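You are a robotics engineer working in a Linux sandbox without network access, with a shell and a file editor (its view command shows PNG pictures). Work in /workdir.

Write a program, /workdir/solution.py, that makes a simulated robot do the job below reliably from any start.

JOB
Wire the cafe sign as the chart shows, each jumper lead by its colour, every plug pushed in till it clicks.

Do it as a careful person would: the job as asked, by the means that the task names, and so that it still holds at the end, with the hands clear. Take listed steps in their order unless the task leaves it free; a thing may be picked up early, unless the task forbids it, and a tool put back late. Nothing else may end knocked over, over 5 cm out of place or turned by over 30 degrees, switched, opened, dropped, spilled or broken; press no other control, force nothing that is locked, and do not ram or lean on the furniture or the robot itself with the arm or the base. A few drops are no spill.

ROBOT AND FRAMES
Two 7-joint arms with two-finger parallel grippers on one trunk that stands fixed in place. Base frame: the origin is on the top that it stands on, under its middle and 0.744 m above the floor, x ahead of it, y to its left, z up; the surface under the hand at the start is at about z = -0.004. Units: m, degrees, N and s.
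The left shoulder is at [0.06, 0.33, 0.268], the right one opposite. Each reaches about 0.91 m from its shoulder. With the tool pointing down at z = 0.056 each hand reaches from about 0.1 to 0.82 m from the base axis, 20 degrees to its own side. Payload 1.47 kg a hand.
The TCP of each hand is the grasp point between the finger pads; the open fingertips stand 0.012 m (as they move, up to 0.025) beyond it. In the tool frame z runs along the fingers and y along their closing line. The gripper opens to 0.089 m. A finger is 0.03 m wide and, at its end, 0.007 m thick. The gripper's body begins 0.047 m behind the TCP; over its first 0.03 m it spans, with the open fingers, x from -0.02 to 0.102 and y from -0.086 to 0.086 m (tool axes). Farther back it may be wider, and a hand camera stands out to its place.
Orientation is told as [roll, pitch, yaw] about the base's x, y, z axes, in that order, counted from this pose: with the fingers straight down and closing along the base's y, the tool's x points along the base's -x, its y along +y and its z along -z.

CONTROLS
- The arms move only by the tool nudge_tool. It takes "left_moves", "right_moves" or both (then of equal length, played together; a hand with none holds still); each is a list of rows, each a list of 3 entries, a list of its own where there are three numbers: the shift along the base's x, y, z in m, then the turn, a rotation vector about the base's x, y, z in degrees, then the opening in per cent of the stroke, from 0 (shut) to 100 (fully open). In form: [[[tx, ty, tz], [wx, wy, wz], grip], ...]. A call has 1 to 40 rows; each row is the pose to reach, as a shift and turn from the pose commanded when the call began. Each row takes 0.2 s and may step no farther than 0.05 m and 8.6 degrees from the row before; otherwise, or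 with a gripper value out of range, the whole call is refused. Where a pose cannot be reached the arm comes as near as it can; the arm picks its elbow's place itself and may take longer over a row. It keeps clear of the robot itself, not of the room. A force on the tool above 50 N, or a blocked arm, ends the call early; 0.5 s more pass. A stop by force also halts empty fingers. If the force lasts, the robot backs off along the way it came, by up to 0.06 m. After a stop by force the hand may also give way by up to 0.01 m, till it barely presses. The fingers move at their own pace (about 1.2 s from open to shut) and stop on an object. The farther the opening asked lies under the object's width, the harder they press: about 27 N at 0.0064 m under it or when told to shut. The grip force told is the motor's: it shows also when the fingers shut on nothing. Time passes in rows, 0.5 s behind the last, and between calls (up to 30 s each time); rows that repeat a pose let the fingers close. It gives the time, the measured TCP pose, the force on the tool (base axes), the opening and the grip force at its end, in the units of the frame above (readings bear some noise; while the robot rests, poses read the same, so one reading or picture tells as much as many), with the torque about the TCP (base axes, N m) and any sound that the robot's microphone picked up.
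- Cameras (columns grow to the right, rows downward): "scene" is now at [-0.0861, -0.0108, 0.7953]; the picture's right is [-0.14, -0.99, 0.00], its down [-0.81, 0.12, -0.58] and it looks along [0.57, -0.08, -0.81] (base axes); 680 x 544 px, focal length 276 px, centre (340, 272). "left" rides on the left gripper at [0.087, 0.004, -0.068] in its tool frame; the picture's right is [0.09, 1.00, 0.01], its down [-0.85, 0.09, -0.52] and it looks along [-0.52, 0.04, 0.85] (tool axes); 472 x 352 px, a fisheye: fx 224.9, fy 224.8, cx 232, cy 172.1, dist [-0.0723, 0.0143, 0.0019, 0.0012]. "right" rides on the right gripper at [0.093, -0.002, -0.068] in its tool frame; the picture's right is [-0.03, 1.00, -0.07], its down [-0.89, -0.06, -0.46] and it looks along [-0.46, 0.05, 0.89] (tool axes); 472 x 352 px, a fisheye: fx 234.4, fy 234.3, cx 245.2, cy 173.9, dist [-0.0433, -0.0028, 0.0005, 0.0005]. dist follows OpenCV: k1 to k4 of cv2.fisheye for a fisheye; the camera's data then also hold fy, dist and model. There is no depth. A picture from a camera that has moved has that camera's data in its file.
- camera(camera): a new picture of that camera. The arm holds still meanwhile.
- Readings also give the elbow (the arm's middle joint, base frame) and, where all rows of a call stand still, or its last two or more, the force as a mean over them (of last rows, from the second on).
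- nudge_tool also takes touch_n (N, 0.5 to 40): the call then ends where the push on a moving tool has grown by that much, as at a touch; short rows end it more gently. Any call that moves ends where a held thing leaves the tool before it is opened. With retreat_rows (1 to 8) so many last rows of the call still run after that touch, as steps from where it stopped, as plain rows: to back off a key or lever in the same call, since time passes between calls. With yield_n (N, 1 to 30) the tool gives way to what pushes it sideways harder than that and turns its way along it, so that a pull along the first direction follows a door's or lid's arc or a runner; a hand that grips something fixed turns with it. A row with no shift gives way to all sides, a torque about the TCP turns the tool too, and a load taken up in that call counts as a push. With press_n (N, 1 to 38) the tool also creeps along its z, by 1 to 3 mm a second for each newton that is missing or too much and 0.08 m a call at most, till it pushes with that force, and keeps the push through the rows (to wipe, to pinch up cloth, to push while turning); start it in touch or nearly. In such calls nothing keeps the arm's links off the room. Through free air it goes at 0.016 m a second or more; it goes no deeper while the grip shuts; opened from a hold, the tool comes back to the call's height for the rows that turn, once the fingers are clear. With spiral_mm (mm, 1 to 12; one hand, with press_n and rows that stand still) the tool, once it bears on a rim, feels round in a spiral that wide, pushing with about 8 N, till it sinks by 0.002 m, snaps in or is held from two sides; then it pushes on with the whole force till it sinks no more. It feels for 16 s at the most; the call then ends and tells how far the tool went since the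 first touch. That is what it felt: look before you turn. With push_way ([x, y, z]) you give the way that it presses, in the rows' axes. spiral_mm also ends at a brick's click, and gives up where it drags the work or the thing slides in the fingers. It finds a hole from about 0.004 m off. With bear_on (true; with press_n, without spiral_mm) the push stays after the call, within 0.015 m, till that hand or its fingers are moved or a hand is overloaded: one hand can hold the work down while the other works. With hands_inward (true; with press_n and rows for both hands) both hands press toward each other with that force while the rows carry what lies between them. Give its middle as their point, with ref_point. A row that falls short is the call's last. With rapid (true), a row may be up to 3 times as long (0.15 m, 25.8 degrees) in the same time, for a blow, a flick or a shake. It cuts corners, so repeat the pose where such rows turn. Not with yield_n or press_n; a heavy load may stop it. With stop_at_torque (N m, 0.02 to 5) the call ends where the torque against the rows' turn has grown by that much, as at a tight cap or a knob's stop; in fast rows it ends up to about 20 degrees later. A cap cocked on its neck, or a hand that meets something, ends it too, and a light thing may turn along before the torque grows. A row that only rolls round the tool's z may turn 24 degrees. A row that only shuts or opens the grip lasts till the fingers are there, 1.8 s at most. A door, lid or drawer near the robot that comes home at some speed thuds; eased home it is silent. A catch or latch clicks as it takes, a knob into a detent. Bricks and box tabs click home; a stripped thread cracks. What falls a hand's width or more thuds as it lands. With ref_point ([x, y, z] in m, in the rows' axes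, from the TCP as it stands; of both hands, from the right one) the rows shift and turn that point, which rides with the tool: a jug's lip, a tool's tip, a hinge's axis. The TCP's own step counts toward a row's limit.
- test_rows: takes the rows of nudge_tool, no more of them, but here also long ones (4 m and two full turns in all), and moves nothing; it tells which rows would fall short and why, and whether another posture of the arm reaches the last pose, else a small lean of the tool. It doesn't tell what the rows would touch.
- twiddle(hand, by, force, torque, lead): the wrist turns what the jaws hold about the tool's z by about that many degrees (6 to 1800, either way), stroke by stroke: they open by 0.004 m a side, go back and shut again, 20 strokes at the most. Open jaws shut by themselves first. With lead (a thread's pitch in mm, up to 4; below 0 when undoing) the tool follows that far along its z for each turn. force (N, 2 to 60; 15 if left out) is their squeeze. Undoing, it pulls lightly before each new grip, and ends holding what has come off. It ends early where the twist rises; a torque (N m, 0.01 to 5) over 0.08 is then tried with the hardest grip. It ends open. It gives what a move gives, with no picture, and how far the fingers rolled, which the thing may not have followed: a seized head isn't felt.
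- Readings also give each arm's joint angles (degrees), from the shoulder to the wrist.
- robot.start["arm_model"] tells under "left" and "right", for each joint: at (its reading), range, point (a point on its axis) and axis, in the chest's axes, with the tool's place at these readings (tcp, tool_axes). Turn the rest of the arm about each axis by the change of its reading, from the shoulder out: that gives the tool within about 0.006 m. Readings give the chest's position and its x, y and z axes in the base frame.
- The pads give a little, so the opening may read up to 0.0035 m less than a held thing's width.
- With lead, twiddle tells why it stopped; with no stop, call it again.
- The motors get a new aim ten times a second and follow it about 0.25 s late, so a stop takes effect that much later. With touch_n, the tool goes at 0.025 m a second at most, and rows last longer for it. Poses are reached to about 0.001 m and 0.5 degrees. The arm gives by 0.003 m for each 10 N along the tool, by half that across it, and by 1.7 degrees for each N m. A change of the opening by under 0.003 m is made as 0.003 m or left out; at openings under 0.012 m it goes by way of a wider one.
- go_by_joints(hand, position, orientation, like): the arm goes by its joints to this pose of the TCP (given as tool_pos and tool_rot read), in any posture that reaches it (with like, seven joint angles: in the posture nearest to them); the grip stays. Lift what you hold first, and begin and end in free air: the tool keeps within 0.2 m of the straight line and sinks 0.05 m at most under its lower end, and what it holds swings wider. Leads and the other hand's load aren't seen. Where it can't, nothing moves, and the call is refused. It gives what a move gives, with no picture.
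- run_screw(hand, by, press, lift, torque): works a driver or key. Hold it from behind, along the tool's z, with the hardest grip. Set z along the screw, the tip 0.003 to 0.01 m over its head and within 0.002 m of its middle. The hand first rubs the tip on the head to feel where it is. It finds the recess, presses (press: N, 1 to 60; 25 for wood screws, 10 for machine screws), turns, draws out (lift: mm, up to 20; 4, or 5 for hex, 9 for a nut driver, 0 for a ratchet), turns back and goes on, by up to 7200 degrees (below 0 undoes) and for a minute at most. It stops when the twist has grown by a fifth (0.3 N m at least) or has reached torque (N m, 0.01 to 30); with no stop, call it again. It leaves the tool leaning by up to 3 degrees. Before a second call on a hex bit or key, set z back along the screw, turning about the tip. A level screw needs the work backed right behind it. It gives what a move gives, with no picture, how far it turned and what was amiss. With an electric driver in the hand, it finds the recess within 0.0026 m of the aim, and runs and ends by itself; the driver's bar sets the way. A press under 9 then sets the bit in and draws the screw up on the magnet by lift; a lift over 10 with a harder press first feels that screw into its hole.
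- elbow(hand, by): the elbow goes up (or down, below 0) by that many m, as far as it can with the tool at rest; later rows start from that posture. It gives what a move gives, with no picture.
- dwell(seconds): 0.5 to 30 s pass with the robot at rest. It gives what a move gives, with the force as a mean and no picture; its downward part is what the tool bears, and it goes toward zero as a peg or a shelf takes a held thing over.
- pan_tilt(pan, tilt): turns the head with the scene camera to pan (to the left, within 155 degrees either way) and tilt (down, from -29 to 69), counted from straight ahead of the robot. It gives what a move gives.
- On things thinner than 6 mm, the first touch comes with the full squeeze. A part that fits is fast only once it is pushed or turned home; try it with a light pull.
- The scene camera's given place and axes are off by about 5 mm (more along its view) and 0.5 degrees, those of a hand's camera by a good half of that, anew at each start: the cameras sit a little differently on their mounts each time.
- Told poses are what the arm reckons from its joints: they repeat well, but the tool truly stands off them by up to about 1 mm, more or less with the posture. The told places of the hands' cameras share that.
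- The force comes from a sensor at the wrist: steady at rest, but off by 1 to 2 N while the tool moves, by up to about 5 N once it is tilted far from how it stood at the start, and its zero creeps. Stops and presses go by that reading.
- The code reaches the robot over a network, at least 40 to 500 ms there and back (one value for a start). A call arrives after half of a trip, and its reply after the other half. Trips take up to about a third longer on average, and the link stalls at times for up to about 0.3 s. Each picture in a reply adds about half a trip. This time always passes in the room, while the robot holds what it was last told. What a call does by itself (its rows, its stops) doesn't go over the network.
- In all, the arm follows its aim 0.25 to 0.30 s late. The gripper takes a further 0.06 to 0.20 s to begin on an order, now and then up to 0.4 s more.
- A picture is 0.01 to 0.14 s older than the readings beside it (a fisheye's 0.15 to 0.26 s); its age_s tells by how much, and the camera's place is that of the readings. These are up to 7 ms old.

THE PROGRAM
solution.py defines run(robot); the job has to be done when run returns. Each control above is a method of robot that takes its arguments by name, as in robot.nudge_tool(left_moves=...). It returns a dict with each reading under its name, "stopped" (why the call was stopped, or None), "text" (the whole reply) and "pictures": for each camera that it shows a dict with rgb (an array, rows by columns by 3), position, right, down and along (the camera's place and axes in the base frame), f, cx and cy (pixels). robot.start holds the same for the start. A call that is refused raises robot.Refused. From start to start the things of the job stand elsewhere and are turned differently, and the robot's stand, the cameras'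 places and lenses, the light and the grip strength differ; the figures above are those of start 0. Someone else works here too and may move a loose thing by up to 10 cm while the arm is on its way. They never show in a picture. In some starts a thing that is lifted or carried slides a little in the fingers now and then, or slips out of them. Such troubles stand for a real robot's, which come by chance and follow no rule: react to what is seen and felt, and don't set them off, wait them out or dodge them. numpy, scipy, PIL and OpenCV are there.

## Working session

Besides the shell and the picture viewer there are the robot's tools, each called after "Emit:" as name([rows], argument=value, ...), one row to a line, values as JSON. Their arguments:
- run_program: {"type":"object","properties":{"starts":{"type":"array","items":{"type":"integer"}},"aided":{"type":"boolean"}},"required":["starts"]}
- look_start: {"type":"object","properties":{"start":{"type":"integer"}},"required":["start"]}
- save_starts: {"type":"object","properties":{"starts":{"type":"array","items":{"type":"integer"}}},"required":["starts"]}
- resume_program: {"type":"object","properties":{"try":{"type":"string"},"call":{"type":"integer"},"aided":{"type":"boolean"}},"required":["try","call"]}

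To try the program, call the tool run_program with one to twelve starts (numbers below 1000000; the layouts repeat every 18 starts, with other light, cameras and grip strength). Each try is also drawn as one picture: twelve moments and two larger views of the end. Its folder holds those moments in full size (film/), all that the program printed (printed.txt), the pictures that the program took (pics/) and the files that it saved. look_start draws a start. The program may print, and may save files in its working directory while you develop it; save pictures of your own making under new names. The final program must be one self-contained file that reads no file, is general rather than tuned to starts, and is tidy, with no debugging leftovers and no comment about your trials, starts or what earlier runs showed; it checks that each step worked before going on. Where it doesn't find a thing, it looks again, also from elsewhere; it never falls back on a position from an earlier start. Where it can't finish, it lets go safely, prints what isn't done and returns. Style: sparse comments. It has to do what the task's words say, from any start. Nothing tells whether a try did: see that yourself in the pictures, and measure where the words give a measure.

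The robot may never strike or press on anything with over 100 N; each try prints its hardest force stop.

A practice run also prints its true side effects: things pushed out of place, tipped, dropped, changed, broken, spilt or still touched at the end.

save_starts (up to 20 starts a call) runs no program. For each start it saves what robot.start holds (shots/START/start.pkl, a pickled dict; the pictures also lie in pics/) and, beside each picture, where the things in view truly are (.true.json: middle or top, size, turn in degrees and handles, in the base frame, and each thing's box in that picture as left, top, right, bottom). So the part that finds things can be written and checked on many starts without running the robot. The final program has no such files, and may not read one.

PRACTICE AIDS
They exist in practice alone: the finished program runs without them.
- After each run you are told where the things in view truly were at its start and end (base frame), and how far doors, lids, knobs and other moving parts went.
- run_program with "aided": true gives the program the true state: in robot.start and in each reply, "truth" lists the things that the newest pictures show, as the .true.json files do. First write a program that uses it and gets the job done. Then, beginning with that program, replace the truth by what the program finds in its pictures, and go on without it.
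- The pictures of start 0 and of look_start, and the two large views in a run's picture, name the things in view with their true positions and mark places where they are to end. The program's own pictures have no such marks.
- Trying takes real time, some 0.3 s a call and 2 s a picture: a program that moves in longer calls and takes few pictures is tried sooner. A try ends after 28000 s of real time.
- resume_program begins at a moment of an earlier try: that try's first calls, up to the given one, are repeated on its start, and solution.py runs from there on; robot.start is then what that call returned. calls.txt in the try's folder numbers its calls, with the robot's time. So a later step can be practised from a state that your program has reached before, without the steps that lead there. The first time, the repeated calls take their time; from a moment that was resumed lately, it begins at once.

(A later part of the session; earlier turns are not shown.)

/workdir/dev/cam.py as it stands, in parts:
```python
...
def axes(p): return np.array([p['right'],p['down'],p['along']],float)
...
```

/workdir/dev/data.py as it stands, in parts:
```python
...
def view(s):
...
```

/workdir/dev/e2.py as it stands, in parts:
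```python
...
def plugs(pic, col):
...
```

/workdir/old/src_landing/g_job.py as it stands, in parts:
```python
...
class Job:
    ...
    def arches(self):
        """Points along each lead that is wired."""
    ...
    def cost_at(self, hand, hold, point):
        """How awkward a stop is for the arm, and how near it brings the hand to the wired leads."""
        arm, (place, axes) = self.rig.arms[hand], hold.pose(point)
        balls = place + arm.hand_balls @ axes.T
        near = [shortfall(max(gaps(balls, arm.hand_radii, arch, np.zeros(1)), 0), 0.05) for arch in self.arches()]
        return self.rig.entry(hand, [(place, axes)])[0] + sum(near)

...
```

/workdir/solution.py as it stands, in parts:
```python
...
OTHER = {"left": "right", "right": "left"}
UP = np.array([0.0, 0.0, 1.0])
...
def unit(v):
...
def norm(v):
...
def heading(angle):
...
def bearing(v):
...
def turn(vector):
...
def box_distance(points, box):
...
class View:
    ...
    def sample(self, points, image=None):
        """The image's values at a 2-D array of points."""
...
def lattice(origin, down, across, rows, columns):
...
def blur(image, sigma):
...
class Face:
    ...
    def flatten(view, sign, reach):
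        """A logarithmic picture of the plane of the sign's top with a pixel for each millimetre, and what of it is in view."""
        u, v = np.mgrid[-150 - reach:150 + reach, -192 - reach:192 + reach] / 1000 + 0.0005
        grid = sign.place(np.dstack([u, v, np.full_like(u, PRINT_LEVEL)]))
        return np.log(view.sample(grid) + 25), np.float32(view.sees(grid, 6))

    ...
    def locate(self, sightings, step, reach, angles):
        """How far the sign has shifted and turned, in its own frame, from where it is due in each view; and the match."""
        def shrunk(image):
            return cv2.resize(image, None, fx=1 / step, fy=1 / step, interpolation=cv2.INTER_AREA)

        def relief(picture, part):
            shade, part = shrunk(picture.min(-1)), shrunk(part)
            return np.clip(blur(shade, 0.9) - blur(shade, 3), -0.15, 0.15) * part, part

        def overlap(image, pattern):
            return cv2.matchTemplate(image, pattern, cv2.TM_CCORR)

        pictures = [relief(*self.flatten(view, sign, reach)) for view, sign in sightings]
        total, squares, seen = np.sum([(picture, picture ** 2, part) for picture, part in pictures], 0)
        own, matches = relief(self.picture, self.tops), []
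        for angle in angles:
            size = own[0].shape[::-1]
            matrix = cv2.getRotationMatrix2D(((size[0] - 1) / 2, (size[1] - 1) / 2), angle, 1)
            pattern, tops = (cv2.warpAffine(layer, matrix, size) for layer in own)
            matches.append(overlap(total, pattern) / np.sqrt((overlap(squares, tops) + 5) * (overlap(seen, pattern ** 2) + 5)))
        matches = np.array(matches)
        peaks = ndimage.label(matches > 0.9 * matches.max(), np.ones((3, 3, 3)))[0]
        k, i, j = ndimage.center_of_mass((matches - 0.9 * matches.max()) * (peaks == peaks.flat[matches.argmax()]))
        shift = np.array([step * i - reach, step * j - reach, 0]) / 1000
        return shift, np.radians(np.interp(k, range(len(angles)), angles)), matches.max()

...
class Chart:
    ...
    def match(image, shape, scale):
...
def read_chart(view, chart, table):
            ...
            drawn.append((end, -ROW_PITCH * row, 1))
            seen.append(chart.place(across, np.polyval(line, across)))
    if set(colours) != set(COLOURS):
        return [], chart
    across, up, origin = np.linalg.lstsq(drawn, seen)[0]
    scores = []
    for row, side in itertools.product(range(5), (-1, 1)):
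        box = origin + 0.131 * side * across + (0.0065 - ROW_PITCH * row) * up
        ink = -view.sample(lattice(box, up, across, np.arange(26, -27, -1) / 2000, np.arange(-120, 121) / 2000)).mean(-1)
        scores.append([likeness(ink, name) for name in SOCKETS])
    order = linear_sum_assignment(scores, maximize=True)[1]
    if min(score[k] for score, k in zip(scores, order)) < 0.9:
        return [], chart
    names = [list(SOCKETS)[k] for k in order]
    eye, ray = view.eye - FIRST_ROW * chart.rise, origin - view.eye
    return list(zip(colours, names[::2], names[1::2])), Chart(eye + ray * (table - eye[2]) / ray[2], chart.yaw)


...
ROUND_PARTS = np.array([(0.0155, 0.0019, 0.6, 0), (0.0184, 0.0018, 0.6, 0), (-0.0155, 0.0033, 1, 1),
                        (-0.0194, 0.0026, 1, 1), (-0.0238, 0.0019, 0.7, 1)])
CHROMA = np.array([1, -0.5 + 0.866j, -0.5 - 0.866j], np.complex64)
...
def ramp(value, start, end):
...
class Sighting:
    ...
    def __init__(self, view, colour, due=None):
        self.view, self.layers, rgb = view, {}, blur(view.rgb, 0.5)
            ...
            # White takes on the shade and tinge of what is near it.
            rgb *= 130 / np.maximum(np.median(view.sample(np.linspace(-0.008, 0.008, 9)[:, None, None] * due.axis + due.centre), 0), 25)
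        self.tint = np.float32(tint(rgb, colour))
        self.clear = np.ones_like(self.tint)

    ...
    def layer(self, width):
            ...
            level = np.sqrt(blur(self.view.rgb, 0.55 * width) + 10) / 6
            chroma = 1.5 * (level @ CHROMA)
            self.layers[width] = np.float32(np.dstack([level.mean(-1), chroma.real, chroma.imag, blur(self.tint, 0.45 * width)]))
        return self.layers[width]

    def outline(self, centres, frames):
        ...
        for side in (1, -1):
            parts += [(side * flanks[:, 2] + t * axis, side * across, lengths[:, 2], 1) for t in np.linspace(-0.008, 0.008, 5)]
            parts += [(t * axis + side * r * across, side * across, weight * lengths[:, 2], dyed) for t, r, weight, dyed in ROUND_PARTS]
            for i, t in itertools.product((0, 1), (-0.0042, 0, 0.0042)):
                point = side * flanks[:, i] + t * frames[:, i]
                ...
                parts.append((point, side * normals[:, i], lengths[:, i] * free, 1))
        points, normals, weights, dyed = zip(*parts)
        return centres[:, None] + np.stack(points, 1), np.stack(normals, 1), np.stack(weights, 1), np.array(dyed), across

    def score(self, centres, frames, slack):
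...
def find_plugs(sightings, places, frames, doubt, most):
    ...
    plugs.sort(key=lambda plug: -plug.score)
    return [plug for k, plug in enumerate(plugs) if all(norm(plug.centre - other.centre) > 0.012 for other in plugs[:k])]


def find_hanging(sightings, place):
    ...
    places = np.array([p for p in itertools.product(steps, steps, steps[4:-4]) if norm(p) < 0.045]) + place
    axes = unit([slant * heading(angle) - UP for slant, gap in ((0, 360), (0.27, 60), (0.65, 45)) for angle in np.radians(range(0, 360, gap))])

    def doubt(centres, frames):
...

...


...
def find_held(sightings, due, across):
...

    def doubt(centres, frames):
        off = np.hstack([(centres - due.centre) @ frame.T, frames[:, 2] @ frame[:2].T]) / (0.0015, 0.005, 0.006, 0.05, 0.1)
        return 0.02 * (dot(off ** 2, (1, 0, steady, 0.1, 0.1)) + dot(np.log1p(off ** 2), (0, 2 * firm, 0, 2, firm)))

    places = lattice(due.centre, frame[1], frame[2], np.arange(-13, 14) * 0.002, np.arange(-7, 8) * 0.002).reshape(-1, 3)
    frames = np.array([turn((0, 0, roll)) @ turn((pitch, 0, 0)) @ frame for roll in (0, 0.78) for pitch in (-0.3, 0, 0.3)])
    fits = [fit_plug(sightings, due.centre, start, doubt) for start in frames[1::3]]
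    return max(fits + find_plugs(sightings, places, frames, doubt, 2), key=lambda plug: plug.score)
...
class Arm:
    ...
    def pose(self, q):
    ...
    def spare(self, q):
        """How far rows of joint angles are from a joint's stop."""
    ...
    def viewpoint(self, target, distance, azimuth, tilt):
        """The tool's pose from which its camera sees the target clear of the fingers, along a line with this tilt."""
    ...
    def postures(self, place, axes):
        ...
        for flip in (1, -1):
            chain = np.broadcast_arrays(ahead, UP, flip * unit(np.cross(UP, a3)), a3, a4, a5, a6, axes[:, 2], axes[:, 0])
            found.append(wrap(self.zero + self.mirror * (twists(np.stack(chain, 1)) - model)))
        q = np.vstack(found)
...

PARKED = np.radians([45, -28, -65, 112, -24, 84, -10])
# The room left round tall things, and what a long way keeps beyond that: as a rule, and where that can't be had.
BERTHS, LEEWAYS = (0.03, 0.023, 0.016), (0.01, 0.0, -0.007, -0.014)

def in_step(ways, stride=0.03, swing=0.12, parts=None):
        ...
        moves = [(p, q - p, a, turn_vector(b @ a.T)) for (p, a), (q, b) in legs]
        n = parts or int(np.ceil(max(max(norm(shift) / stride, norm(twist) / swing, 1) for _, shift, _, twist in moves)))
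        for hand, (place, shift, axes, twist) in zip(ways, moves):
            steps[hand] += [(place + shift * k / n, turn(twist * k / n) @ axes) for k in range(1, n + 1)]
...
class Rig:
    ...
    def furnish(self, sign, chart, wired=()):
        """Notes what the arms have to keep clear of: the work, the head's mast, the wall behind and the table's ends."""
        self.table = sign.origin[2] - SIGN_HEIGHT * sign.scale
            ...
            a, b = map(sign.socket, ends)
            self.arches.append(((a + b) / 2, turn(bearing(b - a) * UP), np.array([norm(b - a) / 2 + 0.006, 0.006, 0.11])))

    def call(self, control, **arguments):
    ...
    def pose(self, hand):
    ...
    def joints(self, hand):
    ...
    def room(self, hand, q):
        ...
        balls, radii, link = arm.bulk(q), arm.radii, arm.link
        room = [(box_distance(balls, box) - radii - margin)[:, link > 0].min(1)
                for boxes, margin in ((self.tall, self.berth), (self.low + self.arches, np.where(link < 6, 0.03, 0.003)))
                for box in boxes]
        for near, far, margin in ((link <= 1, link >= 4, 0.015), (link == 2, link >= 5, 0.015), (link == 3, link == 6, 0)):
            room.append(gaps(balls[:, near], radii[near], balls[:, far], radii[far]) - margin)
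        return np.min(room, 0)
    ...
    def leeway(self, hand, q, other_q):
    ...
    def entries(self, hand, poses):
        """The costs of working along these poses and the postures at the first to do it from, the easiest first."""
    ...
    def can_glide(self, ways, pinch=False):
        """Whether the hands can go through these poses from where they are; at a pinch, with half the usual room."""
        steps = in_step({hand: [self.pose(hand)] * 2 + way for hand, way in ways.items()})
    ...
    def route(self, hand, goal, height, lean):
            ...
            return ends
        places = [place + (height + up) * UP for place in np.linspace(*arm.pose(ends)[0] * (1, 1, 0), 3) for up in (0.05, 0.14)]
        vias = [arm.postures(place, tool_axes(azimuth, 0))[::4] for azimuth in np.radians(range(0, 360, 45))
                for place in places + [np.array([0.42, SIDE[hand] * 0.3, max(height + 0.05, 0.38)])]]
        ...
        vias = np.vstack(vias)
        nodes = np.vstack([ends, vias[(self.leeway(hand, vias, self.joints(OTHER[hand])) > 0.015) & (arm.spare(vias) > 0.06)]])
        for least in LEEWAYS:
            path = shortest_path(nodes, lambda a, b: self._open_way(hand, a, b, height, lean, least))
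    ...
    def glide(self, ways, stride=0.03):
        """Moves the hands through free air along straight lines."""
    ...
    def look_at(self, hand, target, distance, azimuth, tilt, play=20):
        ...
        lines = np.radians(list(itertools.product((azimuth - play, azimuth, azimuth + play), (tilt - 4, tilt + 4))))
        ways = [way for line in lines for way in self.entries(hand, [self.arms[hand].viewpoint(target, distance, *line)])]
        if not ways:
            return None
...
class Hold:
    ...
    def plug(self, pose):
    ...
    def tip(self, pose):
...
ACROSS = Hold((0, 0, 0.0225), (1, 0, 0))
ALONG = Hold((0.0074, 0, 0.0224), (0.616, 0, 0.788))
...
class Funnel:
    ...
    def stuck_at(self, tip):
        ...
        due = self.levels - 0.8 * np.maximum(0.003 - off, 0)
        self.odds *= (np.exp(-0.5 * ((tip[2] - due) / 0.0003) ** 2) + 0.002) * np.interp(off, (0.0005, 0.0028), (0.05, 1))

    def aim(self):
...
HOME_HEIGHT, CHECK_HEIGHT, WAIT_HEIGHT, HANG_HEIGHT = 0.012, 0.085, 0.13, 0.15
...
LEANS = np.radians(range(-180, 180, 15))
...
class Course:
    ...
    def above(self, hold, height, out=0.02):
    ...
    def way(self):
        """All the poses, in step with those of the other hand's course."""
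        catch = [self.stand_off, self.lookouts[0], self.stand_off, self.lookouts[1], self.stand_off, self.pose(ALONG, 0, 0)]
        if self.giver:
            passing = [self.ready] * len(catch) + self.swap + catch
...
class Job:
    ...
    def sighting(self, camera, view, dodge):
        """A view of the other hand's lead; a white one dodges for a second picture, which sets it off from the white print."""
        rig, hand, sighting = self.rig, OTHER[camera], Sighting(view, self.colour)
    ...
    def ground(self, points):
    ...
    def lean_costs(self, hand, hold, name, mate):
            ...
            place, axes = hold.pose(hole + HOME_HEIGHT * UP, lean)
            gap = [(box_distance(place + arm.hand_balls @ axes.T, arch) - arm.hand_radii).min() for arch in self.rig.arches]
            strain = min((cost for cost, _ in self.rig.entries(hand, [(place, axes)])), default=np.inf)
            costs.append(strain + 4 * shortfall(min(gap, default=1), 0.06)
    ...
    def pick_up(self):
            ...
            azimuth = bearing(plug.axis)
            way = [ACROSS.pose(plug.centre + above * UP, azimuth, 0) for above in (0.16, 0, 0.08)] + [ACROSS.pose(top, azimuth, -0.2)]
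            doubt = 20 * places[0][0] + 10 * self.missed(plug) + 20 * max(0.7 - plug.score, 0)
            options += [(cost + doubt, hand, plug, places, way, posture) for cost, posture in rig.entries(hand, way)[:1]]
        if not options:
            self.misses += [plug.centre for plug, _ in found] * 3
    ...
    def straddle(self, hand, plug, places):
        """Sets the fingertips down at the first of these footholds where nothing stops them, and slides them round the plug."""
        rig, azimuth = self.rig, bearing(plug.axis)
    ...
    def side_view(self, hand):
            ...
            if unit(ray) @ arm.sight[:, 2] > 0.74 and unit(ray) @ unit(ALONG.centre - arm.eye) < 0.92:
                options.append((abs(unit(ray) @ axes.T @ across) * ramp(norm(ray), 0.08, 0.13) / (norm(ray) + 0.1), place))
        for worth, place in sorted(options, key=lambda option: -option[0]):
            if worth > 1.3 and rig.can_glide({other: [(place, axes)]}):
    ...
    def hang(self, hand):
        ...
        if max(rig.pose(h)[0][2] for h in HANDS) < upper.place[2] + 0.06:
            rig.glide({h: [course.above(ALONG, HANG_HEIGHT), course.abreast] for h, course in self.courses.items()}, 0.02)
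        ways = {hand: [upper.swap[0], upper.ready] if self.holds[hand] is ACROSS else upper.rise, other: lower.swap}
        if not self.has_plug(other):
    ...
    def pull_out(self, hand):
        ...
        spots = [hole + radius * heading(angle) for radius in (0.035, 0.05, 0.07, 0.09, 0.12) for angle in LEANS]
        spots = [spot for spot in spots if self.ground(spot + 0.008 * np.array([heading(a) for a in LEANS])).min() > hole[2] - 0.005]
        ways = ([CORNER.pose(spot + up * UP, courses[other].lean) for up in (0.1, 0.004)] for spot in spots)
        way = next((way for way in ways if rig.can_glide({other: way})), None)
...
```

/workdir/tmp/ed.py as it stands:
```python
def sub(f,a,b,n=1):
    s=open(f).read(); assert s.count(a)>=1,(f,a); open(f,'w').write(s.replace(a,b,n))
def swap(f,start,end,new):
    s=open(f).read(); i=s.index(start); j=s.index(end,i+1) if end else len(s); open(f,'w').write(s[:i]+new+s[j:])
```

```bash
cd /workdir && cat > tmp/e_tidy.py <<'EOF'
import sys; sys.path.insert(0,'tmp')
from ed import sub, swap
b,c,d,e,f,g,h=['src/'+n+'.py' for n in 'b_sign c_chart d_plug e_arm f_rig g_hold h_job'.split()]
sub(b,'''"""A logarithmic picture of the plane of the sign's top with a pixel for each millimetre, and what of it is in view."""''',
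      '''"""A logarithmic picture of the sign's top with a pixel for each millimetre, and what of it is in view."""''')
sub(b,'''"""How far the sign has shifted and turned, in its own frame, from where it is due in each view; and the match."""''',
      '''"""The sign's shift and turn, in its own frame, from where it is due in each view; and the match."""''')
sub(b,'''            matches.append(overlap(total, pattern) / np.sqrt((overlap(squares, tops) + 5) * (overlap(seen, pattern ** 2) + 5)))
''','''            energy = (overlap(squares, tops) + 5) * (overlap(seen, pattern ** 2) + 5)
            matches.append(overlap(total, pattern) / np.sqrt(energy))
''')
sub(c,'''        ink = -view.sample(lattice(box, up, across, np.arange(26, -27, -1) / 2000, np.arange(-120, 121) / 2000)).mean(-1)
''','''        grid = lattice(box, up, across, np.arange(26, -27, -1) / 2000, np.arange(-120, 121) / 2000)
        ink = -view.sample(grid).mean(-1)
''')
sub(d,'''            rgb *= 130 / np.maximum(np.median(view.sample(np.linspace(-0.008, 0.008, 9)[:, None, None] * due.axis + due.centre), 0), 25)
''','''            spine = due.centre + np.linspace(-0.008, 0.008, 9)[:, None, None] * due.axis
            rgb *= 130 / np.maximum(np.median(view.sample(spine), 0), 25)
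''')
sub(d,'''            chroma = 1.5 * (level @ CHROMA)
            self.layers[width] = np.float32(np.dstack([level.mean(-1), chroma.real, chroma.imag, blur(self.tint, 0.45 * width)]))
''','''            chroma, dye = 1.5 * (level @ CHROMA), blur(self.tint, 0.45 * width)
            self.layers[width] = np.float32(np.dstack([level.mean(-1), chroma.real, chroma.imag, dye]))
''')
sub(d,'''            parts += [(side * flanks[:, 2] + t * axis, side * across, lengths[:, 2], 1) for t in np.linspace(-0.008, 0.008, 5)]
            parts += [(t * axis + side * r * across, side * across, weight * lengths[:, 2], dyed) for t, r, weight, dyed in ROUND_PARTS]
''','''            for t in np.linspace(-0.008, 0.008, 5):
                parts.append((side * flanks[:, 2] + t * axis, side * across, lengths[:, 2], 1))
            for t, radius, weight, dyed in ROUND_PARTS:
                parts.append((t * axis + side * radius * across, side * across, weight * lengths[:, 2], dyed))
''')
sub(d,'''        points, normals, weights, dyed = zip(*parts)
        return centres[:, None] + np.stack(points, 1), np.stack(normals, 1), np.stack(weights, 1), np.array(dyed), across
''','''        *columns, dyed = zip(*parts)
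        points, normals, weights = (np.stack(column, 1) for column in columns)
        return centres[:, None] + points, normals, weights, np.array(dyed), across
''')
sub(d,'''    return [plug for k, plug in enumerate(plugs) if all(norm(plug.centre - other.centre) > 0.012 for other in plugs[:k])]
''','''    return [plug for k, plug in enumerate(plugs)
            if all(norm(plug.centre - other.centre) > 0.012 for other in plugs[:k])]
''')
sub(d,'''(0.27, 60), (0.65, 45)) for angle in np.radians(range(0, 360, gap))])''','''(0.27, 60), (0.65, 45))
                 for angle in np.radians(range(0, 360, gap))])''')
sub(d,'''        off = np.hstack([(centres - due.centre) @ frame.T, frames[:, 2] @ frame[:2].T]) / (0.0015, 0.005, 0.006, 0.05, 0.1)
''','''        off = np.hstack([(centres - due.centre) @ frame.T, frames[:, 2] @ frame[:2].T])
        off /= (0.0015, 0.005, 0.006, 0.05, 0.1)
''')
sub(d,'''    places = lattice(due.centre, frame[1], frame[2], np.arange(-13, 14) * 0.002, np.arange(-7, 8) * 0.002).reshape(-1, 3)
    frames = np.array([turn((0, 0, roll)) @ turn((pitch, 0, 0)) @ frame for roll in (0, 0.78) for pitch in (-0.3, 0, 0.3)])
''','''    places = lattice(due.centre, *frame[1:], np.arange(-13, 14) * 0.002, np.arange(-7, 8) * 0.002).reshape(-1, 3)
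    frames = np.array([turn(roll * UP) @ turn((pitch, 0, 0)) @ frame for roll in (0, 0.78) for pitch in (-0.3, 0, 0.3)])
''')
sub(e,'''            chain = np.broadcast_arrays(ahead, UP, flip * unit(np.cross(UP, a3)), a3, a4, a5, a6, axes[:, 2], axes[:, 0])
''','''            a2 = flip * unit(np.cross(UP, a3))
            chain = np.broadcast_arrays(ahead, UP, a2, a3, a4, a5, a6, axes[:, 2], axes[:, 0])
''')
sub(f,'''        n = parts or int(np.ceil(max(max(norm(shift) / stride, norm(twist) / swing, 1) for _, shift, _, twist in moves)))
''','''        needed = max(max(norm(shift) / stride, norm(twist) / swing, 1) for _, shift, _, twist in moves)
        n = parts or int(np.ceil(needed))
''')
sub(f,'''"""Notes what the arms have to keep clear of: the work, the head's mast, the wall behind and the table's ends."""''',
      '''"""Notes what the arms must keep clear of: the work, the head's mast, the wall and the table's ends."""''')
sub(f,'''            self.arches.append(((a + b) / 2, turn(bearing(b - a) * UP), np.array([norm(b - a) / 2 + 0.006, 0.006, 0.11])))
''','''            half = np.array([norm(b - a) / 2 + 0.006, 0.006, 0.11])
            self.arches.append(((a + b) / 2, turn(bearing(b - a) * UP), half))
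''')
sub(f,'''        room = [(box_distance(balls, box) - radii - margin)[:, link > 0].min(1)
                for boxes, margin in ((self.tall, self.berth), (self.low + self.arches, np.where(link < 6, 0.03, 0.003)))
                for box in boxes]
        for near, far, margin in ((link <= 1, link >= 4, 0.015), (link == 2, link >= 5, 0.015), (link == 3, link == 6, 0)):
''','''        things = (self.tall, self.berth), (self.low + self.arches, np.where(link < 6, 0.03, 0.003))
        room = [(box_distance(balls, box) - radii - margin)[:, link > 0].min(1)
                for boxes, margin in things for box in boxes]
        folds = (link <= 1, link >= 4, 0.015), (link == 2, link >= 5, 0.015), (link == 3, link == 6, 0)
        for near, far, margin in folds:
''')
sub(f,'''        places = [place + (height + up) * UP for place in np.linspace(*arm.pose(ends)[0] * (1, 1, 0), 3) for up in (0.05, 0.14)]
''','''        track = np.linspace(*arm.pose(ends)[0] * (1, 1, 0), 3)
        places = [place + (height + up) * UP for place in track for up in (0.05, 0.14)]
''')
sub(f,'''        nodes = np.vstack([ends, vias[(self.leeway(hand, vias, self.joints(OTHER[hand])) > 0.015) & (arm.spare(vias) > 0.06)]])
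''','''        roomy = (self.leeway(hand, vias, self.joints(OTHER[hand])) > 0.015) & (arm.spare(vias) > 0.06)
        nodes = np.vstack([ends, vias[roomy]])
''')
sub(f,'''        ways = [way for line in lines for way in self.entries(hand, [self.arms[hand].viewpoint(target, distance, *line)])]
''','''        poses = [self.arms[hand].viewpoint(target, distance, *line) for line in lines]
        ways = [way for pose in poses for way in self.entries(hand, [pose])]
''')
sub(f,'at a pinch, with half the usual room.','at a pinch, with less room than usual.')
sub(f,'''

PARKED =''','''

# ---------------------------------------------------------------- moving about

PARKED =''')
sub(g,'''        self.odds *= (np.exp(-0.5 * ((tip[2] - due) / 0.0003) ** 2) + 0.002) * np.interp(off, (0.0005, 0.0028), (0.05, 1))
''','''        self.odds *= np.exp(-0.5 * ((tip[2] - due) / 0.0003) ** 2) + 0.002
        self.odds *= np.interp(off, (0.0005, 0.0028), (0.05, 1))
''')
sub(h,'''        catch = [self.stand_off, self.lookouts[0], self.stand_off, self.lookouts[1], self.stand_off, self.pose(ALONG, 0, 0)]
''','''        catch = [pose for goal in (*self.lookouts, self.pose(ALONG, 0, 0)) for pose in (self.stand_off, goal)]
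''')
sub(h,'''"""A view of the other hand's lead; a white one dodges for a second picture, which sets it off from the white print."""''',
      '''"""A view of the other hand's lead; a white one dodges for a second picture, to tell it from white print."""''')
sub(h,'''            gap = [(box_distance(place + arm.hand_balls @ axes.T, arch) - arm.hand_radii).min() for arch in self.rig.arches]
''','''            balls = place + arm.hand_balls @ axes.T
            gap = [(box_distance(balls, arch) - arm.hand_radii).min() for arch in self.rig.arches]
''')
sub(h,'''for above in (0.16, 0, 0.08)] + [ACROSS.pose(top, azimuth, -0.2)]
''','''for above in (0.16, 0, 0.08)]
            way.append(ACROSS.pose(top, azimuth, -0.2))
''')
sub(h,'''            options += [(cost + doubt, hand, plug, places, way, posture) for cost, posture in rig.entries(hand, way)[:1]]
''','''            for cost, posture in rig.entries(hand, way)[:1]:
                options.append((cost + doubt, hand, plug, places, way, posture))
''')
sub(h,'''"""Sets the fingertips down at the first of these footholds where nothing stops them, and slides them round the plug."""''',
      '''"""Sets the fingertips down at the first free one of these footholds, and slides them round the plug."""''')
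sub(h,'''                options.append((abs(unit(ray) @ axes.T @ across) * ramp(norm(ray), 0.08, 0.13) / (norm(ray) + 0.1), place))
''','''                sideways = abs(unit(ray) @ axes.T @ across)
                options.append((sideways * ramp(norm(ray), 0.08, 0.13) / (norm(ray) + 0.1), place))
''')
sub(h,'''            rig.glide({h: [course.above(ALONG, HANG_HEIGHT), course.abreast] for h, course in self.courses.items()}, 0.02)
''','''            rig.glide({h: [own.above(ALONG, HANG_HEIGHT), own.abreast] for h, own in self.courses.items()}, 0.02)
''')
sub(h,'''        spots = [spot for spot in spots if self.ground(spot + 0.008 * np.array([heading(a) for a in LEANS])).min() > hole[2] - 0.005]
''','''        ring = 0.008 * np.array([heading(angle) for angle in LEANS])
        spots = [spot for spot in spots if self.ground(spot + ring).min() > hole[2] - 0.005]
''')
EOF
python3 tmp/e_tidy.py && cat > final.sh <<'EOF'
#!/bin/bash
# builds solution.py without the tracing lines
cd /workdir; cat src/*.py | grep -vE "^\s*(say\(|note = )" | python3 -c "
import sys,re
s=sys.stdin.read()
s=re.sub(r'\n+(# -{20,})', r'\n\n\n\1', s)
s=re.sub(r'\n{4,}','\n\n\n',s)
sys.stdout.write(s.rstrip('\n')+'\n')" > solution.py; python3 -m py_compile solution.py && wc -l solution.py
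EOF
chmod +x final.sh && ./final.sh && awk 'length>120{print FILENAME":"FNR": "length}' solution.py; grep -nE "say|note|SPY|truth|pickle|open\(" solution.py; python3 - <<'EOF'
import ast,collections,re,builtins
s=open('/workdir/solution.py').read(); t=ast.parse(s)
words=collections.Counter(re.findall(r'[A-Za-z_]\w*',s))
for n in ast.walk(t):
    if isinstance(n,(ast.FunctionDef,ast.ClassDef)) and words[n.name]<2: print('unused def',n.name)
    if isinstance(n,ast.alias) and words[(n.asname or n.name)]<2: print('unused import',n.name)
loads={n.id for n in ast.walk(t) if isinstance(n,ast.Name) and isinstance(n.ctx,ast.Load)}
for st in t.body:
    if isinstance(st,ast.Assign):
        for n in ast.walk(st):
            if isinstance(n,ast.Name) and isinstance(n.ctx,ast.Store) and n.id not in loads: print('unused global',n.id)
al={n.attr for n in ast.walk(t) if isinstance(n,ast.Attribute) and isinstance(n.ctx,ast.Load)}
for n in ast.walk(t):
    if isinstance(n,ast.Attribute) and isinstance(n.ctx,ast.Store) and n.attr not in al: print('unused attr',n.attr,n.lineno)
for fn in ast.walk(t):
    if isinstance(fn,ast.FunctionDef):
        st={n.id for n in ast.walk(fn) if isinstance(n,ast.Name) and isinstance(n.ctx,ast.Store)}|{a.arg for a in fn.args.args}
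        ld={n.id for n in ast.walk(fn) if isinstance(n,ast.Name) and isinstance(n.ctx,ast.Load)}
        for x in st-ld-{'_','self'}: print('unused local',fn.name,x)
allst={n.id for n in ast.walk(t) if isinstance(n,ast.Name) and isinstance(n.ctx,ast.Store)}|{n.arg for n in ast.walk(t) if isinstance(n,ast.arg)}|{n.name for n in ast.walk(t) if isinstance(n,(ast.FunctionDef,ast.ClassDef))}|{(n.asname or n.name) for n in ast.walk(t) if isinstance(n,ast.alias)}
print('undefined',loads-allst-set(dir(builtins)))
EOF
```

```text
1768 solution.py
848:        blocked = [(a, b) for a, b in zip(path, path[1:]) if not is_open(nodes[a], nodes[b])]
1282:        """Whether the sign has been moved; if so, its new place is noted."""
unused def run
undefined {'trouble'}
```

Emit:
run_program(starts=[54000,54001,54002,54003,54004,54005,54006,54007,54008])

```text
start 54000: the program ran to its end; ended at 1172 s after 623 calls; force stops 0; side effects: none; picture: runs/035_start54000/film.png
truly, at the start (base frame, m): red jumper lead middle [0.431, -0.412, 0.003]; red jumper plug middle [0.553, -0.383, 0.007], turned 114.0 degrees; red jumper plug middle [0.343, -0.374, 0.007], turned 13.0 degrees; yellow jumper lead middle [0.513, 0.329, 0.003]; yellow jumper plug middle [0.635, 0.301, 0.007], turned 74.0 degrees; yellow jumper plug middle [0.4, 0.375, 0.007], turned 62.0 degrees; green jumper lead middle [0.442, -0.482, 0.003]; green jumper plug middle [0.561, -0.504, 0.007], turned 71.0 degrees; green jumper plug middle [0.32, -0.467, 0.007], turned 74.0 degrees; blue jumper lead middle [0.481, 0.236, 0.003]; blue jumper plug middle [0.602, 0.267, 0.007], turned 104.0 degrees; blue jumper plug middle [0.36, 0.229, 0.007], turned 83.0 degrees; white jumper lead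 middle [0.42, -0.32, 0.003]; white jumper plug middle [0.547, -0.337, 0.007], turned 74.0 degrees; white jumper plug middle [0.299, -0.311, 0.007], turned 105.0 degrees; cafe sign board middle [0.506, -0.046, 0.019], turned 91.0 degrees
truly, at the end (base frame, m): red jumper lead middle [0.583, -0.146, 0.116]; red jumper plug middle [0.555, -0.184, 0.055], turned 28.0 degrees; red jumper plug middle [0.578, -0.104, 0.056], turned 0.0 degrees; yellow jumper lead middle [0.529, -0.119, 0.105]; yellow jumper plug middle [0.478, -0.175, 0.054], turned 0.0 degrees; yellow jumper plug middle [0.578, -0.06, 0.055], turned -53.0 degrees; green jumper lead middle [0.528, -0.042, 0.12]; green jumper plug middle [0.577, -0.021, 0.055], turned 74.0 degrees; green jumper plug middle [0.478, -0.089, 0.056], turned 165.0 degrees; blue jumper lead middle [0.527, -0.004, 0.113]; blue jumper plug middle [0.577, 0.017, 0.055], turned 115.0 degrees; blue jumper plug middle [0.476, -0.003, 0.055], turned 149.0 degrees; white jumper lead middle [0.541, 0.065, 0.122]; white jumper plug middle [0.577, 0.055, 0.056], turned 6.0 degrees; white jumper plug middle [0.476, 0.083, 0.055], turned 150.0 degrees; black parts tray middle [0.434, -0.399, 0.003], turned 87.0 degrees

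start 54001: the program ran to its end; ended at 1013 s after 598 calls; force stops 0; side effects: none; picture: runs/035_start54001/film.png
truly, at the start (base frame, m): red jumper lead middle [0.465, -0.393, -0.001]; red jumper plug middle [0.588, -0.348, 0.003], turned 124.0 degrees; red jumper plug middle [0.341, -0.408, 0.003], turned 112.0 degrees; yellow jumper lead middle [0.422, 0.359, -0.001]; yellow jumper plug middle [0.546, 0.371, 0.003], turned 85.0 degrees; yellow jumper plug middle [0.305, 0.38, 0.003], turned 71.0 degrees; green jumper lead middle [0.5, -0.428, -0.001]; green jumper plug middle [0.613, -0.413, 0.003], turned 91.0 degrees; green jumper plug middle [0.39, -0.46, 0.003], turned 106.0 degrees; blue jumper lead middle [0.404, 0.274, -0.001]; blue jumper plug middle [0.531, 0.29, 0.003], turned 111.0 degrees; blue jumper plug middle [0.29, 0.276, 0.003], turned 123.0 degrees; white jumper lead middle [0.462, -0.312, -0.001]; white jumper plug middle [0.583, -0.296, 0.003], turned 72.0 degrees; white jumper plug middle [0.341, -0.342, 0.003], turned 98.0 degrees; wiring chart middle [0.204, -0.035, 0.125], turned 94.0 degrees
truly, at the end (base frame, m): red jumper lead middle [0.545, -0.128, 0.105]; red jumper plug middle [0.548, -0.17, 0.053], turned -60.0 degrees; red jumper plug middle [0.564, -0.086, 0.052], turned -1.0 degrees; yellow jumper lead middle [0.52, -0.109, 0.108]; yellow jumper plug middle [0.559, -0.041, 0.053], turned 90.0 degrees; yellow jumper plug middle [0.469, -0.168, 0.052], turned -166.0 degrees; green jumper lead middle [0.507, -0.029, 0.108]; green jumper plug middle [0.555, -0.001, 0.052], turned 74.0 degrees; green jumper plug middle [0.46, -0.081, 0.052], turned 165.0 degrees; blue jumper lead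 middle [0.498, 0.01, 0.111]; blue jumper plug middle [0.55, 0.037, 0.052], turned 75.0 degrees; blue jumper plug middle [0.45, 0.007, 0.053], turned 117.0 degrees; white jumper lead middle [0.497, 0.088, 0.121]; white jumper plug middle [0.441, 0.094, 0.053], turned -57.0 degrees; white jumper plug middle [0.546, 0.076, 0.053], turned -120.0 degrees; black parts tray middle [0.464, -0.385, -0.001], turned 100.0 degrees

start 54002: the program ran to its end; ended at 1016 s after 640 calls; force stops 0; side effects: none; picture: runs/035_start54002/film.png
truly, at the start (base frame, m): red jumper lead middle [0.459, -0.293, 0.005]; red jumper plug middle [0.55, -0.365, 0.007], turned 39.0 degrees; red jumper plug middle [0.333, -0.286, 0.008], turned 109.0 degrees; yellow jumper lead middle [0.459, 0.406, 0.004]; yellow jumper plug middle [0.581, 0.378, 0.007], turned 101.0 degrees; yellow jumper plug middle [0.344, 0.463, 0.007], turned 69.0 degrees; green jumper lead middle [0.431, -0.374, 0.004]; green jumper plug middle [0.552, -0.405, 0.007], turned 79.0 degrees; green jumper plug middle [0.305, -0.353, 0.007], turned 83.0 degrees; blue jumper lead middle [0.447, 0.307, 0.004]; blue jumper plug middle [0.57, 0.33, 0.007], turned 117.0 degrees; blue jumper plug middle [0.319, 0.285, 0.007], turned 106.0 degrees; white jumper lead middle [0.44, -0.278, 0.005]; white jumper plug middle [0.567, -0.262, 0.008], turned 119.0 degrees; white jumper plug middle [0.328, -0.232, 0.008], turned 42.0 degrees; cafe sign board middle [0.46, 0.045, 0.02], turned 90.0 degrees
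truly, at the end (base frame, m): red jumper lead middle [0.519, -0.066, 0.116]; red jumper plug middle [0.509, -0.096, 0.056], turned -61.0 degrees; red jumper plug middle [0.533, -0.015, 0.056], turned 17.0 degrees; yellow jumper lead middle [0.483, -0.035, 0.111]; yellow jumper plug middle [0.533, 0.031, 0.056], turned 107.0 degrees; yellow jumper plug middle [0.431, -0.086, 0.056], turned 119.0 degrees; green jumper lead middle [0.486, 0.041, 0.12]; green jumper plug middle [0.431, 0.001, 0.057], turned -30.0 degrees; green jumper plug middle [0.533, 0.07, 0.057], turned -121.0 degrees; blue jumper lead middle [0.483, 0.096, 0.113]; blue jumper plug middle [0.533, 0.108, 0.057], turned 60.0 degrees; blue jumper plug middle [0.43, 0.089, 0.058], turned 90.0 degrees; white jumper lead middle [0.49, 0.155, 0.125]; white jumper plug middle [0.43, 0.176, 0.057], turned -30.0 degrees; white jumper plug middle [0.533, 0.147, 0.057], turned -120.0 degrees; beige parts tray middle [0.462, 0.374, 0.004], turned 90.0 degrees
blue: the plug sits badly in the fingers

start 54003: the program ran to its end; ended at 1065 s after 605 calls; force stops 0; side effects: none; picture: runs/035_start54003/film.png
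truly, at the start (base frame, m): red jumper lead middle [0.461, -0.445, 0.003]; red jumper plug middle [0.588, -0.454, 0.007], turned 101.0 degrees; red jumper plug middle [0.362, -0.378, 0.007], turned 40.0 degrees; yellow jumper lead middle [0.471, 0.395, 0.003]; yellow jumper plug middle [0.576, 0.399, 0.007], turned 49.0 degrees; yellow jumper plug middle [0.374, 0.316, 0.007], turned 131.0 degrees; green jumper lead middle [0.467, -0.47, 0.003]; green jumper plug middle [0.594, -0.493, 0.007], turned 81.0 degrees; green jumper plug middle [0.342, -0.468, 0.007], turned 115.0 degrees; blue jumper lead middle [0.464, 0.282, 0.003]; blue jumper plug middle [0.587, 0.329, 0.007], turned 126.0 degrees; blue jumper plug middle [0.337, 0.282, 0.007], turned 87.0 degrees; white jumper lead middle [0.463, -0.352, 0.003]; white jumper plug middle [0.581, -0.387, 0.007], turned 70.0 degrees; white jumper plug middle [0.335, -0.353, 0.007], turned 100.0 degrees; cafe sign board middle [0.494, -0.016, 0.02], turned 89.0 degrees
truly, at the end (base frame, m): red jumper lead middle [0.547, -0.114, 0.123]; red jumper plug middle [0.54, -0.16, 0.057], turned 28.0 degrees; red jumper plug middle [0.566, -0.078, 0.057], turned 13.0 degrees; yellow jumper lead middle [0.513, -0.087, 0.118]; yellow jumper plug middle [0.567, -0.032, 0.057], turned 75.0 degrees; yellow jumper plug middle [0.462, -0.147, 0.057], turned -150.0 degrees; green jumper lead middle [0.512, -0.045, 0.114]; green jumper plug middle [0.464, -0.059, 0.057], turned -105.0 degrees; green jumper plug middle [0.568, 0.007, 0.057], turned -15.0 degrees; blue jumper lead middle [0.521, 0.034, 0.116]; blue jumper plug middle [0.57, 0.046, 0.058], turned 96.0 degrees; blue jumper plug middle [0.466, 0.029, 0.056],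 turned 150.0 degrees; white jumper lead middle [0.527, 0.096, 0.125]; white jumper plug middle [0.468, 0.116, 0.057], turned -30.0 degrees; white jumper plug middle [0.57, 0.085, 0.057], turned -120.0 degrees; black parts tray middle [0.473, -0.408, 0.004], turned 83.0 degrees

start 54004: the program ran to its end; ended at 1051 s after 593 calls; force stops 0; side effects: none; picture: runs/035_start54004/film.png
truly, at the start (base frame, m): red jumper lead middle [0.385, -0.349, 0.001]; red jumper plug middle [0.5, -0.381, 0.004], turned 62.0 degrees; red jumper plug middle [0.258, -0.374, 0.004], turned 116.0 degrees; yellow jumper lead middle [0.467, 0.395, 0.001]; yellow jumper plug middle [0.586, 0.368, 0.004], turned 89.0 degrees; yellow jumper plug middle [0.347, 0.43, 0.004], turned 76.0 degrees; green jumper lead middle [0.38, -0.403, 0.001]; green jumper plug middle [0.499, -0.426, 0.004], turned 67.0 degrees; green jumper plug middle [0.254, -0.403, 0.004], turned 88.0 degrees; blue jumper lead middle [0.457, 0.272, 0.001]; blue jumper plug middle [0.575, 0.232, 0.004], turned 71.0 degrees; blue jumper plug middle [0.359, 0.336, 0.004], turned 42.0 degrees; white jumper lead middle [0.402, -0.297, 0.001]; white jumper plug middle [0.496, -0.356, 0.004], turned 39.0 degrees; white jumper plug middle [0.279, -0.32, 0.004], turned 115.0 degrees; black parts tray middle [0.392, -0.35, 0.001], turned 83.0 degrees
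truly, at the end (base frame, m): red jumper lead middle [0.513, -0.128, 0.123]; red jumper plug middle [0.497, -0.167, 0.055], turned 14.0 degrees; red jumper plug middle [0.535, -0.09, 0.054], turned 14.0 degrees; yellow jumper lead middle [0.488, -0.107, 0.103]; yellow jumper plug middle [0.421, -0.143, 0.055], turned -32.0 degrees; yellow jumper plug middle [0.542, -0.045, 0.054], turned -78.0 degrees; green jumper lead middle [0.497, -0.027, 0.121]; green jumper plug middle [0.436, -0.056, 0.055], turned -30.0 degrees; green jumper plug middle [0.549, -0.006, 0.054], turned -121.0 degrees; blue jumper lead middle [0.503, 0.023, 0.113]; blue jumper plug middle [0.451, 0.031, 0.055], turned -45.0 degrees; blue jumper plug middle [0.556, 0.033, 0.054], turned -81.0 degrees; white jumper lead middle [0.518, 0.083, 0.119]; white jumper plug middle [0.465, 0.119, 0.054], turned -31.0 degrees; white jumper plug middle [0.562, 0.071, 0.054], turned -120.0 degrees; black parts tray middle [0.392, -0.35, 0.001], turned 83.0 degrees

start 54005: the program ran to its end; ended at 1111 s after 597 calls; force stops 0; side effects: none; picture: runs/035_start54005/film.png
truly, at the start (base frame, m): red jumper lead middle [0.379, -0.396, 0.006]; red jumper plug middle [0.507, -0.405, 0.009], turned 82.0 degrees; red jumper plug middle [0.259, -0.416, 0.009], turned 135.0 degrees; yellow jumper lead middle [0.463, 0.362, 0.005]; yellow jumper plug middle [0.578, 0.33, 0.009], turned 68.0 degrees; yellow jumper plug middle [0.358, 0.303, 0.009], turned 153.0 degrees; green jumper lead middle [0.391, -0.496, 0.005]; green jumper plug middle [0.507, -0.458, 0.009], turned 104.0 degrees; green jumper plug middle [0.283, -0.524, 0.009], turned 130.0 degrees; blue jumper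 lead middle [0.467, 0.243, 0.005]; blue jumper plug middle [0.589, 0.262, 0.009], turned 93.0 degrees; blue jumper plug middle [0.352, 0.251, 0.009], turned 59.0 degrees; white jumper lead middle [0.389, -0.367, 0.005]; white jumper plug middle [0.511, -0.378, 0.009], turned 74.0 degrees; white jumper plug middle [0.264, -0.383, 0.009], turned 99.0 degrees; black parts tray middle [0.401, -0.422, 0.006], turned 99.0 degrees
truly, at the end (base frame, m): red jumper lead middle [0.504, -0.166, 0.114]; red jumper plug middle [0.505, -0.204, 0.06], turned -75.0 degrees; red jumper plug middle [0.532, -0.121, 0.059], turned 0.0 degrees; yellow jumper lead middle [0.483, -0.143, 0.115]; yellow jumper plug middle [0.533, -0.075, 0.06], turned 115.0 degrees; yellow jumper plug middle [0.425, -0.192, 0.061], turned 120.0 degrees; green jumper lead middle [0.475, -0.068, 0.102]; green jumper plug middle [0.427, -0.102, 0.06], turned -120.0 degrees; green jumper plug middle [0.534, -0.035, 0.06], turned -47.0 degrees; blue jumper lead middle [0.484, -0.008, 0.12]; blue jumper plug middle [0.535, 0.006, 0.06], turned 100.0 degrees; blue jumper plug middle [0.429, -0.012, 0.06], turned 135.0 degrees; white jumper lead middle [0.491, 0.066, 0.129]; white jumper plug middle [0.431, 0.078, 0.061], turned -45.0 degrees; white jumper plug middle [0.536, 0.045, 0.059], turned -135.0 degrees; black parts tray middle [0.401, -0.422, 0.006], turned 99.0 degrees

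start 54006: the program ran to its end; ended at 1046 s after 645 calls; force stops 0; side effects: none; picture: runs/035_start54006/film.png
truly, at the start (base frame, m): red jumper lead middle [0.471, -0.279, 0.003]; red jumper plug middle [0.59, -0.236, 0.007], turned 112.0 degrees; red jumper plug middle [0.359, -0.269, 0.007], turned 57.0 degrees; yellow jumper lead middle [0.433, 0.533, 0.003]; yellow jumper plug middle [0.523, 0.484, 0.007], turned 20.0 degrees; yellow jumper plug middle [0.309, 0.524, 0.007], turned 96.0 degrees; green jumper lead middle [0.515, -0.298, 0.003]; green jumper plug middle [0.633, -0.298, 0.007], turned 74.0 degrees; green jumper plug middle [0.413, -0.364, 0.007], turned 151.0 degrees; blue jumper lead middle [0.385, 0.434, 0.004]; blue jumper plug middle [0.508, 0.432, 0.007], turned 114.0 degrees; blue jumper plug middle [0.295, 0.507, 0.007], turned 58.0 degrees; white jumper lead middle [0.517, -0.216, 0.003]; white jumper plug middle [0.636, -0.169, 0.007], turned 128.0 degrees; white jumper plug middle [0.392, -0.237, 0.007], turned 75.0 degrees; black parts tray middle [0.502, -0.272, 0.004], turned 96.0 degrees
truly, at the end (base frame, m): red jumper lead middle [0.502, 0.021, 0.124]; red jumper plug middle [0.492, -0.025, 0.058], turned -21.0 degrees; red jumper plug middle [0.515, 0.06, 0.058], turned 14.0 degrees; yellow jumper lead middle [0.465, 0.043, 0.113]; yellow jumper plug middle [0.514, 0.106, 0.058], turned 121.0 degrees; yellow jumper plug middle [0.412, -0.016, 0.059], turned 171.0 degrees; green jumper lead middle [0.463, 0.12, 0.12]; green jumper plug middle [0.41, 0.074, 0.058], turned -31.0 degrees; green jumper plug middle [0.513, 0.146, 0.058], turned -106.0 degrees; blue jumper lead middle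 [0.465, 0.169, 0.108]; blue jumper plug middle [0.512, 0.186, 0.059], turned 60.0 degrees; blue jumper plug middle [0.407, 0.164, 0.058], turned 150.0 degrees; white jumper lead middle [0.456, 0.248, 0.119]; white jumper plug middle [0.512, 0.227, 0.058], turned 135.0 degrees; white jumper plug middle [0.405, 0.253, 0.058], turned 75.0 degrees; beige parts tray middle [0.405, 0.481, 0.004], turned 81.0 degrees
green: the plug sits badly in the fingers

start 54007: the program ran to its end; ended at 1258 s after 676 calls; force stops 0; side effects: none; picture: runs/035_start54007/film.png
truly, at the start (base frame, m): red jumper lead middle [0.434, -0.425, 0.003]; red jumper plug middle [0.558, -0.434, 0.006], turned 83.0 degrees; red jumper plug middle [0.316, -0.4, 0.006], turned 68.0 degrees; yellow jumper lead middle [0.457, 0.381, 0.003]; yellow jumper plug middle [0.534, 0.349, 0.006], turned 28.0 degrees; yellow jumper plug middle [0.351, 0.327, 0.006], turned 126.0 degrees; green jumper lead middle [0.409, -0.476, 0.003]; green jumper plug middle [0.531, -0.488, 0.006], turned 76.0 degrees; green jumper plug middle [0.29, -0.459, 0.006], turned 58.0 degrees; blue jumper lead middle [0.419, 0.257, 0.003]; blue jumper plug middle [0.531, 0.314, 0.006], turned 137.0 degrees; blue jumper plug middle [0.316, 0.282, 0.006], turned 31.0 degrees; white jumper lead middle [0.414, -0.36, 0.003]; white jumper plug middle [0.533, -0.318, 0.006], turned 126.0 degrees; white jumper plug middle [0.295, -0.349, 0.006], turned 86.0 degrees; cafe sign board middle [0.449, -0.02, 0.018], turned 82.0 degrees
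truly, at the end (base frame, m): red jumper lead middle [0.492, -0.121, 0.12]; red jumper plug middle [0.477, -0.16, 0.053], turned 13.0 degrees; red jumper plug middle [0.51, -0.085, 0.053], turned 13.0 degrees; yellow jumper lead middle [0.461, -0.098, 0.107]; yellow jumper plug middle [0.516, -0.043, 0.053], turned 149.0 degrees; yellow jumper plug middle [0.405, -0.14, 0.053], turned 134.0 degrees; green jumper lead middle [0.475, -0.026, 0.119]; green jumper plug middle [0.416, -0.058, 0.053], turned -31.0 degrees; green jumper plug middle [0.521, -0.006, 0.053], turned -121.0 degrees; blue jumper lead middle [0.473, 0.021, 0.109]; blue jumper plug middle [0.526, 0.031, 0.053], turned 61.0 degrees; blue jumper plug middle [0.426, 0.025, 0.053], turned 78.0 degrees; white jumper lead middle [0.469, 0.079, 0.115]; white jumper plug middle [0.437, 0.107, 0.053], turned -91.0 degrees; white jumper plug middle [0.531, 0.067, 0.053], turned -86.0 degrees; black parts tray middle [0.432, -0.415, 0.003], turned 95.0 degrees
blue: the plug sits badly in the fingers
blue: the plug sits badly in the fingers

start 54008: the program ran to its end; ended at 1035 s after 587 calls; force stops 0; side effects: none; picture: runs/035_start54008/film.png
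truly, at the start (base frame, m): red jumper lead middle [0.432, -0.318, 0.004]; red jumper plug middle [0.54, -0.26, 0.007], turned 108.0 degrees; red jumper plug middle [0.324, -0.379, 0.007], turned 115.0 degrees; yellow jumper lead middle [0.33, 0.456, 0.004]; yellow jumper plug middle [0.438, 0.476, 0.007], turned 77.0 degrees; yellow jumper plug middle [0.22, 0.404, 0.007], turned 112.0 degrees; green jumper lead middle [0.459, -0.335, 0.004]; green jumper plug middle [0.569, -0.323, 0.007], turned 81.0 degrees; green jumper plug middle [0.363, -0.412, 0.007], turned 138.0 degrees; blue jumper lead middle [0.352, 0.354, 0.004]; blue jumper plug middle [0.472, 0.37, 0.007], turned 109.0 degrees; blue jumper plug middle [0.229, 0.353, 0.007], turned 85.0 degrees; white jumper lead middle [0.455, -0.231, 0.004]; white jumper plug middle [0.574, -0.228, 0.007], turned 79.0 degrees; white jumper plug middle [0.334, -0.246, 0.007], turned 82.0 degrees; black parts tray middle [0.451, -0.298, 0.004], turned 104.0 degrees
truly, at the end (base frame, m): red jumper lead middle [0.52, 0.005, 0.122]; red jumper plug middle [0.518, -0.034, 0.057], turned -59.0 degrees; red jumper plug middle [0.528, 0.05, 0.056], turned 27.0 degrees; yellow jumper lead middle [0.486, 0.024, 0.109]; yellow jumper plug middle [0.521, 0.095, 0.057], turned 108.0 degrees; yellow jumper plug middle [0.44, -0.037, 0.056], turned 161.0 degrees; green jumper lead middle [0.473, 0.097, 0.119]; green jumper plug middle [0.425, 0.049, 0.056], turned -16.0 degrees; green jumper plug middle [0.514, 0.133, 0.056], turned -106.0 degrees; blue jumper lead middle [0.461, 0.151, 0.114]; blue jumper plug middle [0.508, 0.171, 0.056], turned 117.0 degrees; blue jumper plug middle [0.41, 0.135, 0.057], turned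 130.0 degrees; white jumper lead middle [0.46, 0.222, 0.126]; white jumper plug middle [0.396, 0.221, 0.057], turned -15.0 degrees; white jumper plug middle [0.502, 0.21, 0.057], turned -120.0 degrees; beige parts tray middle [0.328, 0.434, 0.004], turned 96.0 degrees
```

```bash
cd /workdir && ls runs/035_start54006 runs/035_start54006/film; for d in runs/035_*; do echo $d $(grep -ciE "click|snap" $d/calls.txt) $(cat $d/printed.txt | wc -l); done; head -5 runs/035_start54006/calls.txt
```

```text
runs/035_start54006:
calls.txt
film
film.png
pics
printed.txt
solution.py

runs/035_start54006/film:
00_0s.png
01_27s.png
02_76s.png
03_110s.png
04_160s.png
05_250s.png
06_351s.png
07_543s.png
08_638s.png
09_749s.png
10_924s.png
11_1046s.png
runs/035_start54000 0 0
runs/035_start54001 0 0
runs/035_start54002 0 1
runs/035_start54003 0 0
runs/035_start54004 0 0
runs/035_start54005 0 0
runs/035_start54006 0 1
runs/035_start54007 0 2
runs/035_start54008 0 0
1 0.1 s camera
2 4.5 s go_by_joints
3 6.0 s go_by_joints
4 7.4 s go_by_joints
5 8.9 s go_by_joints
```

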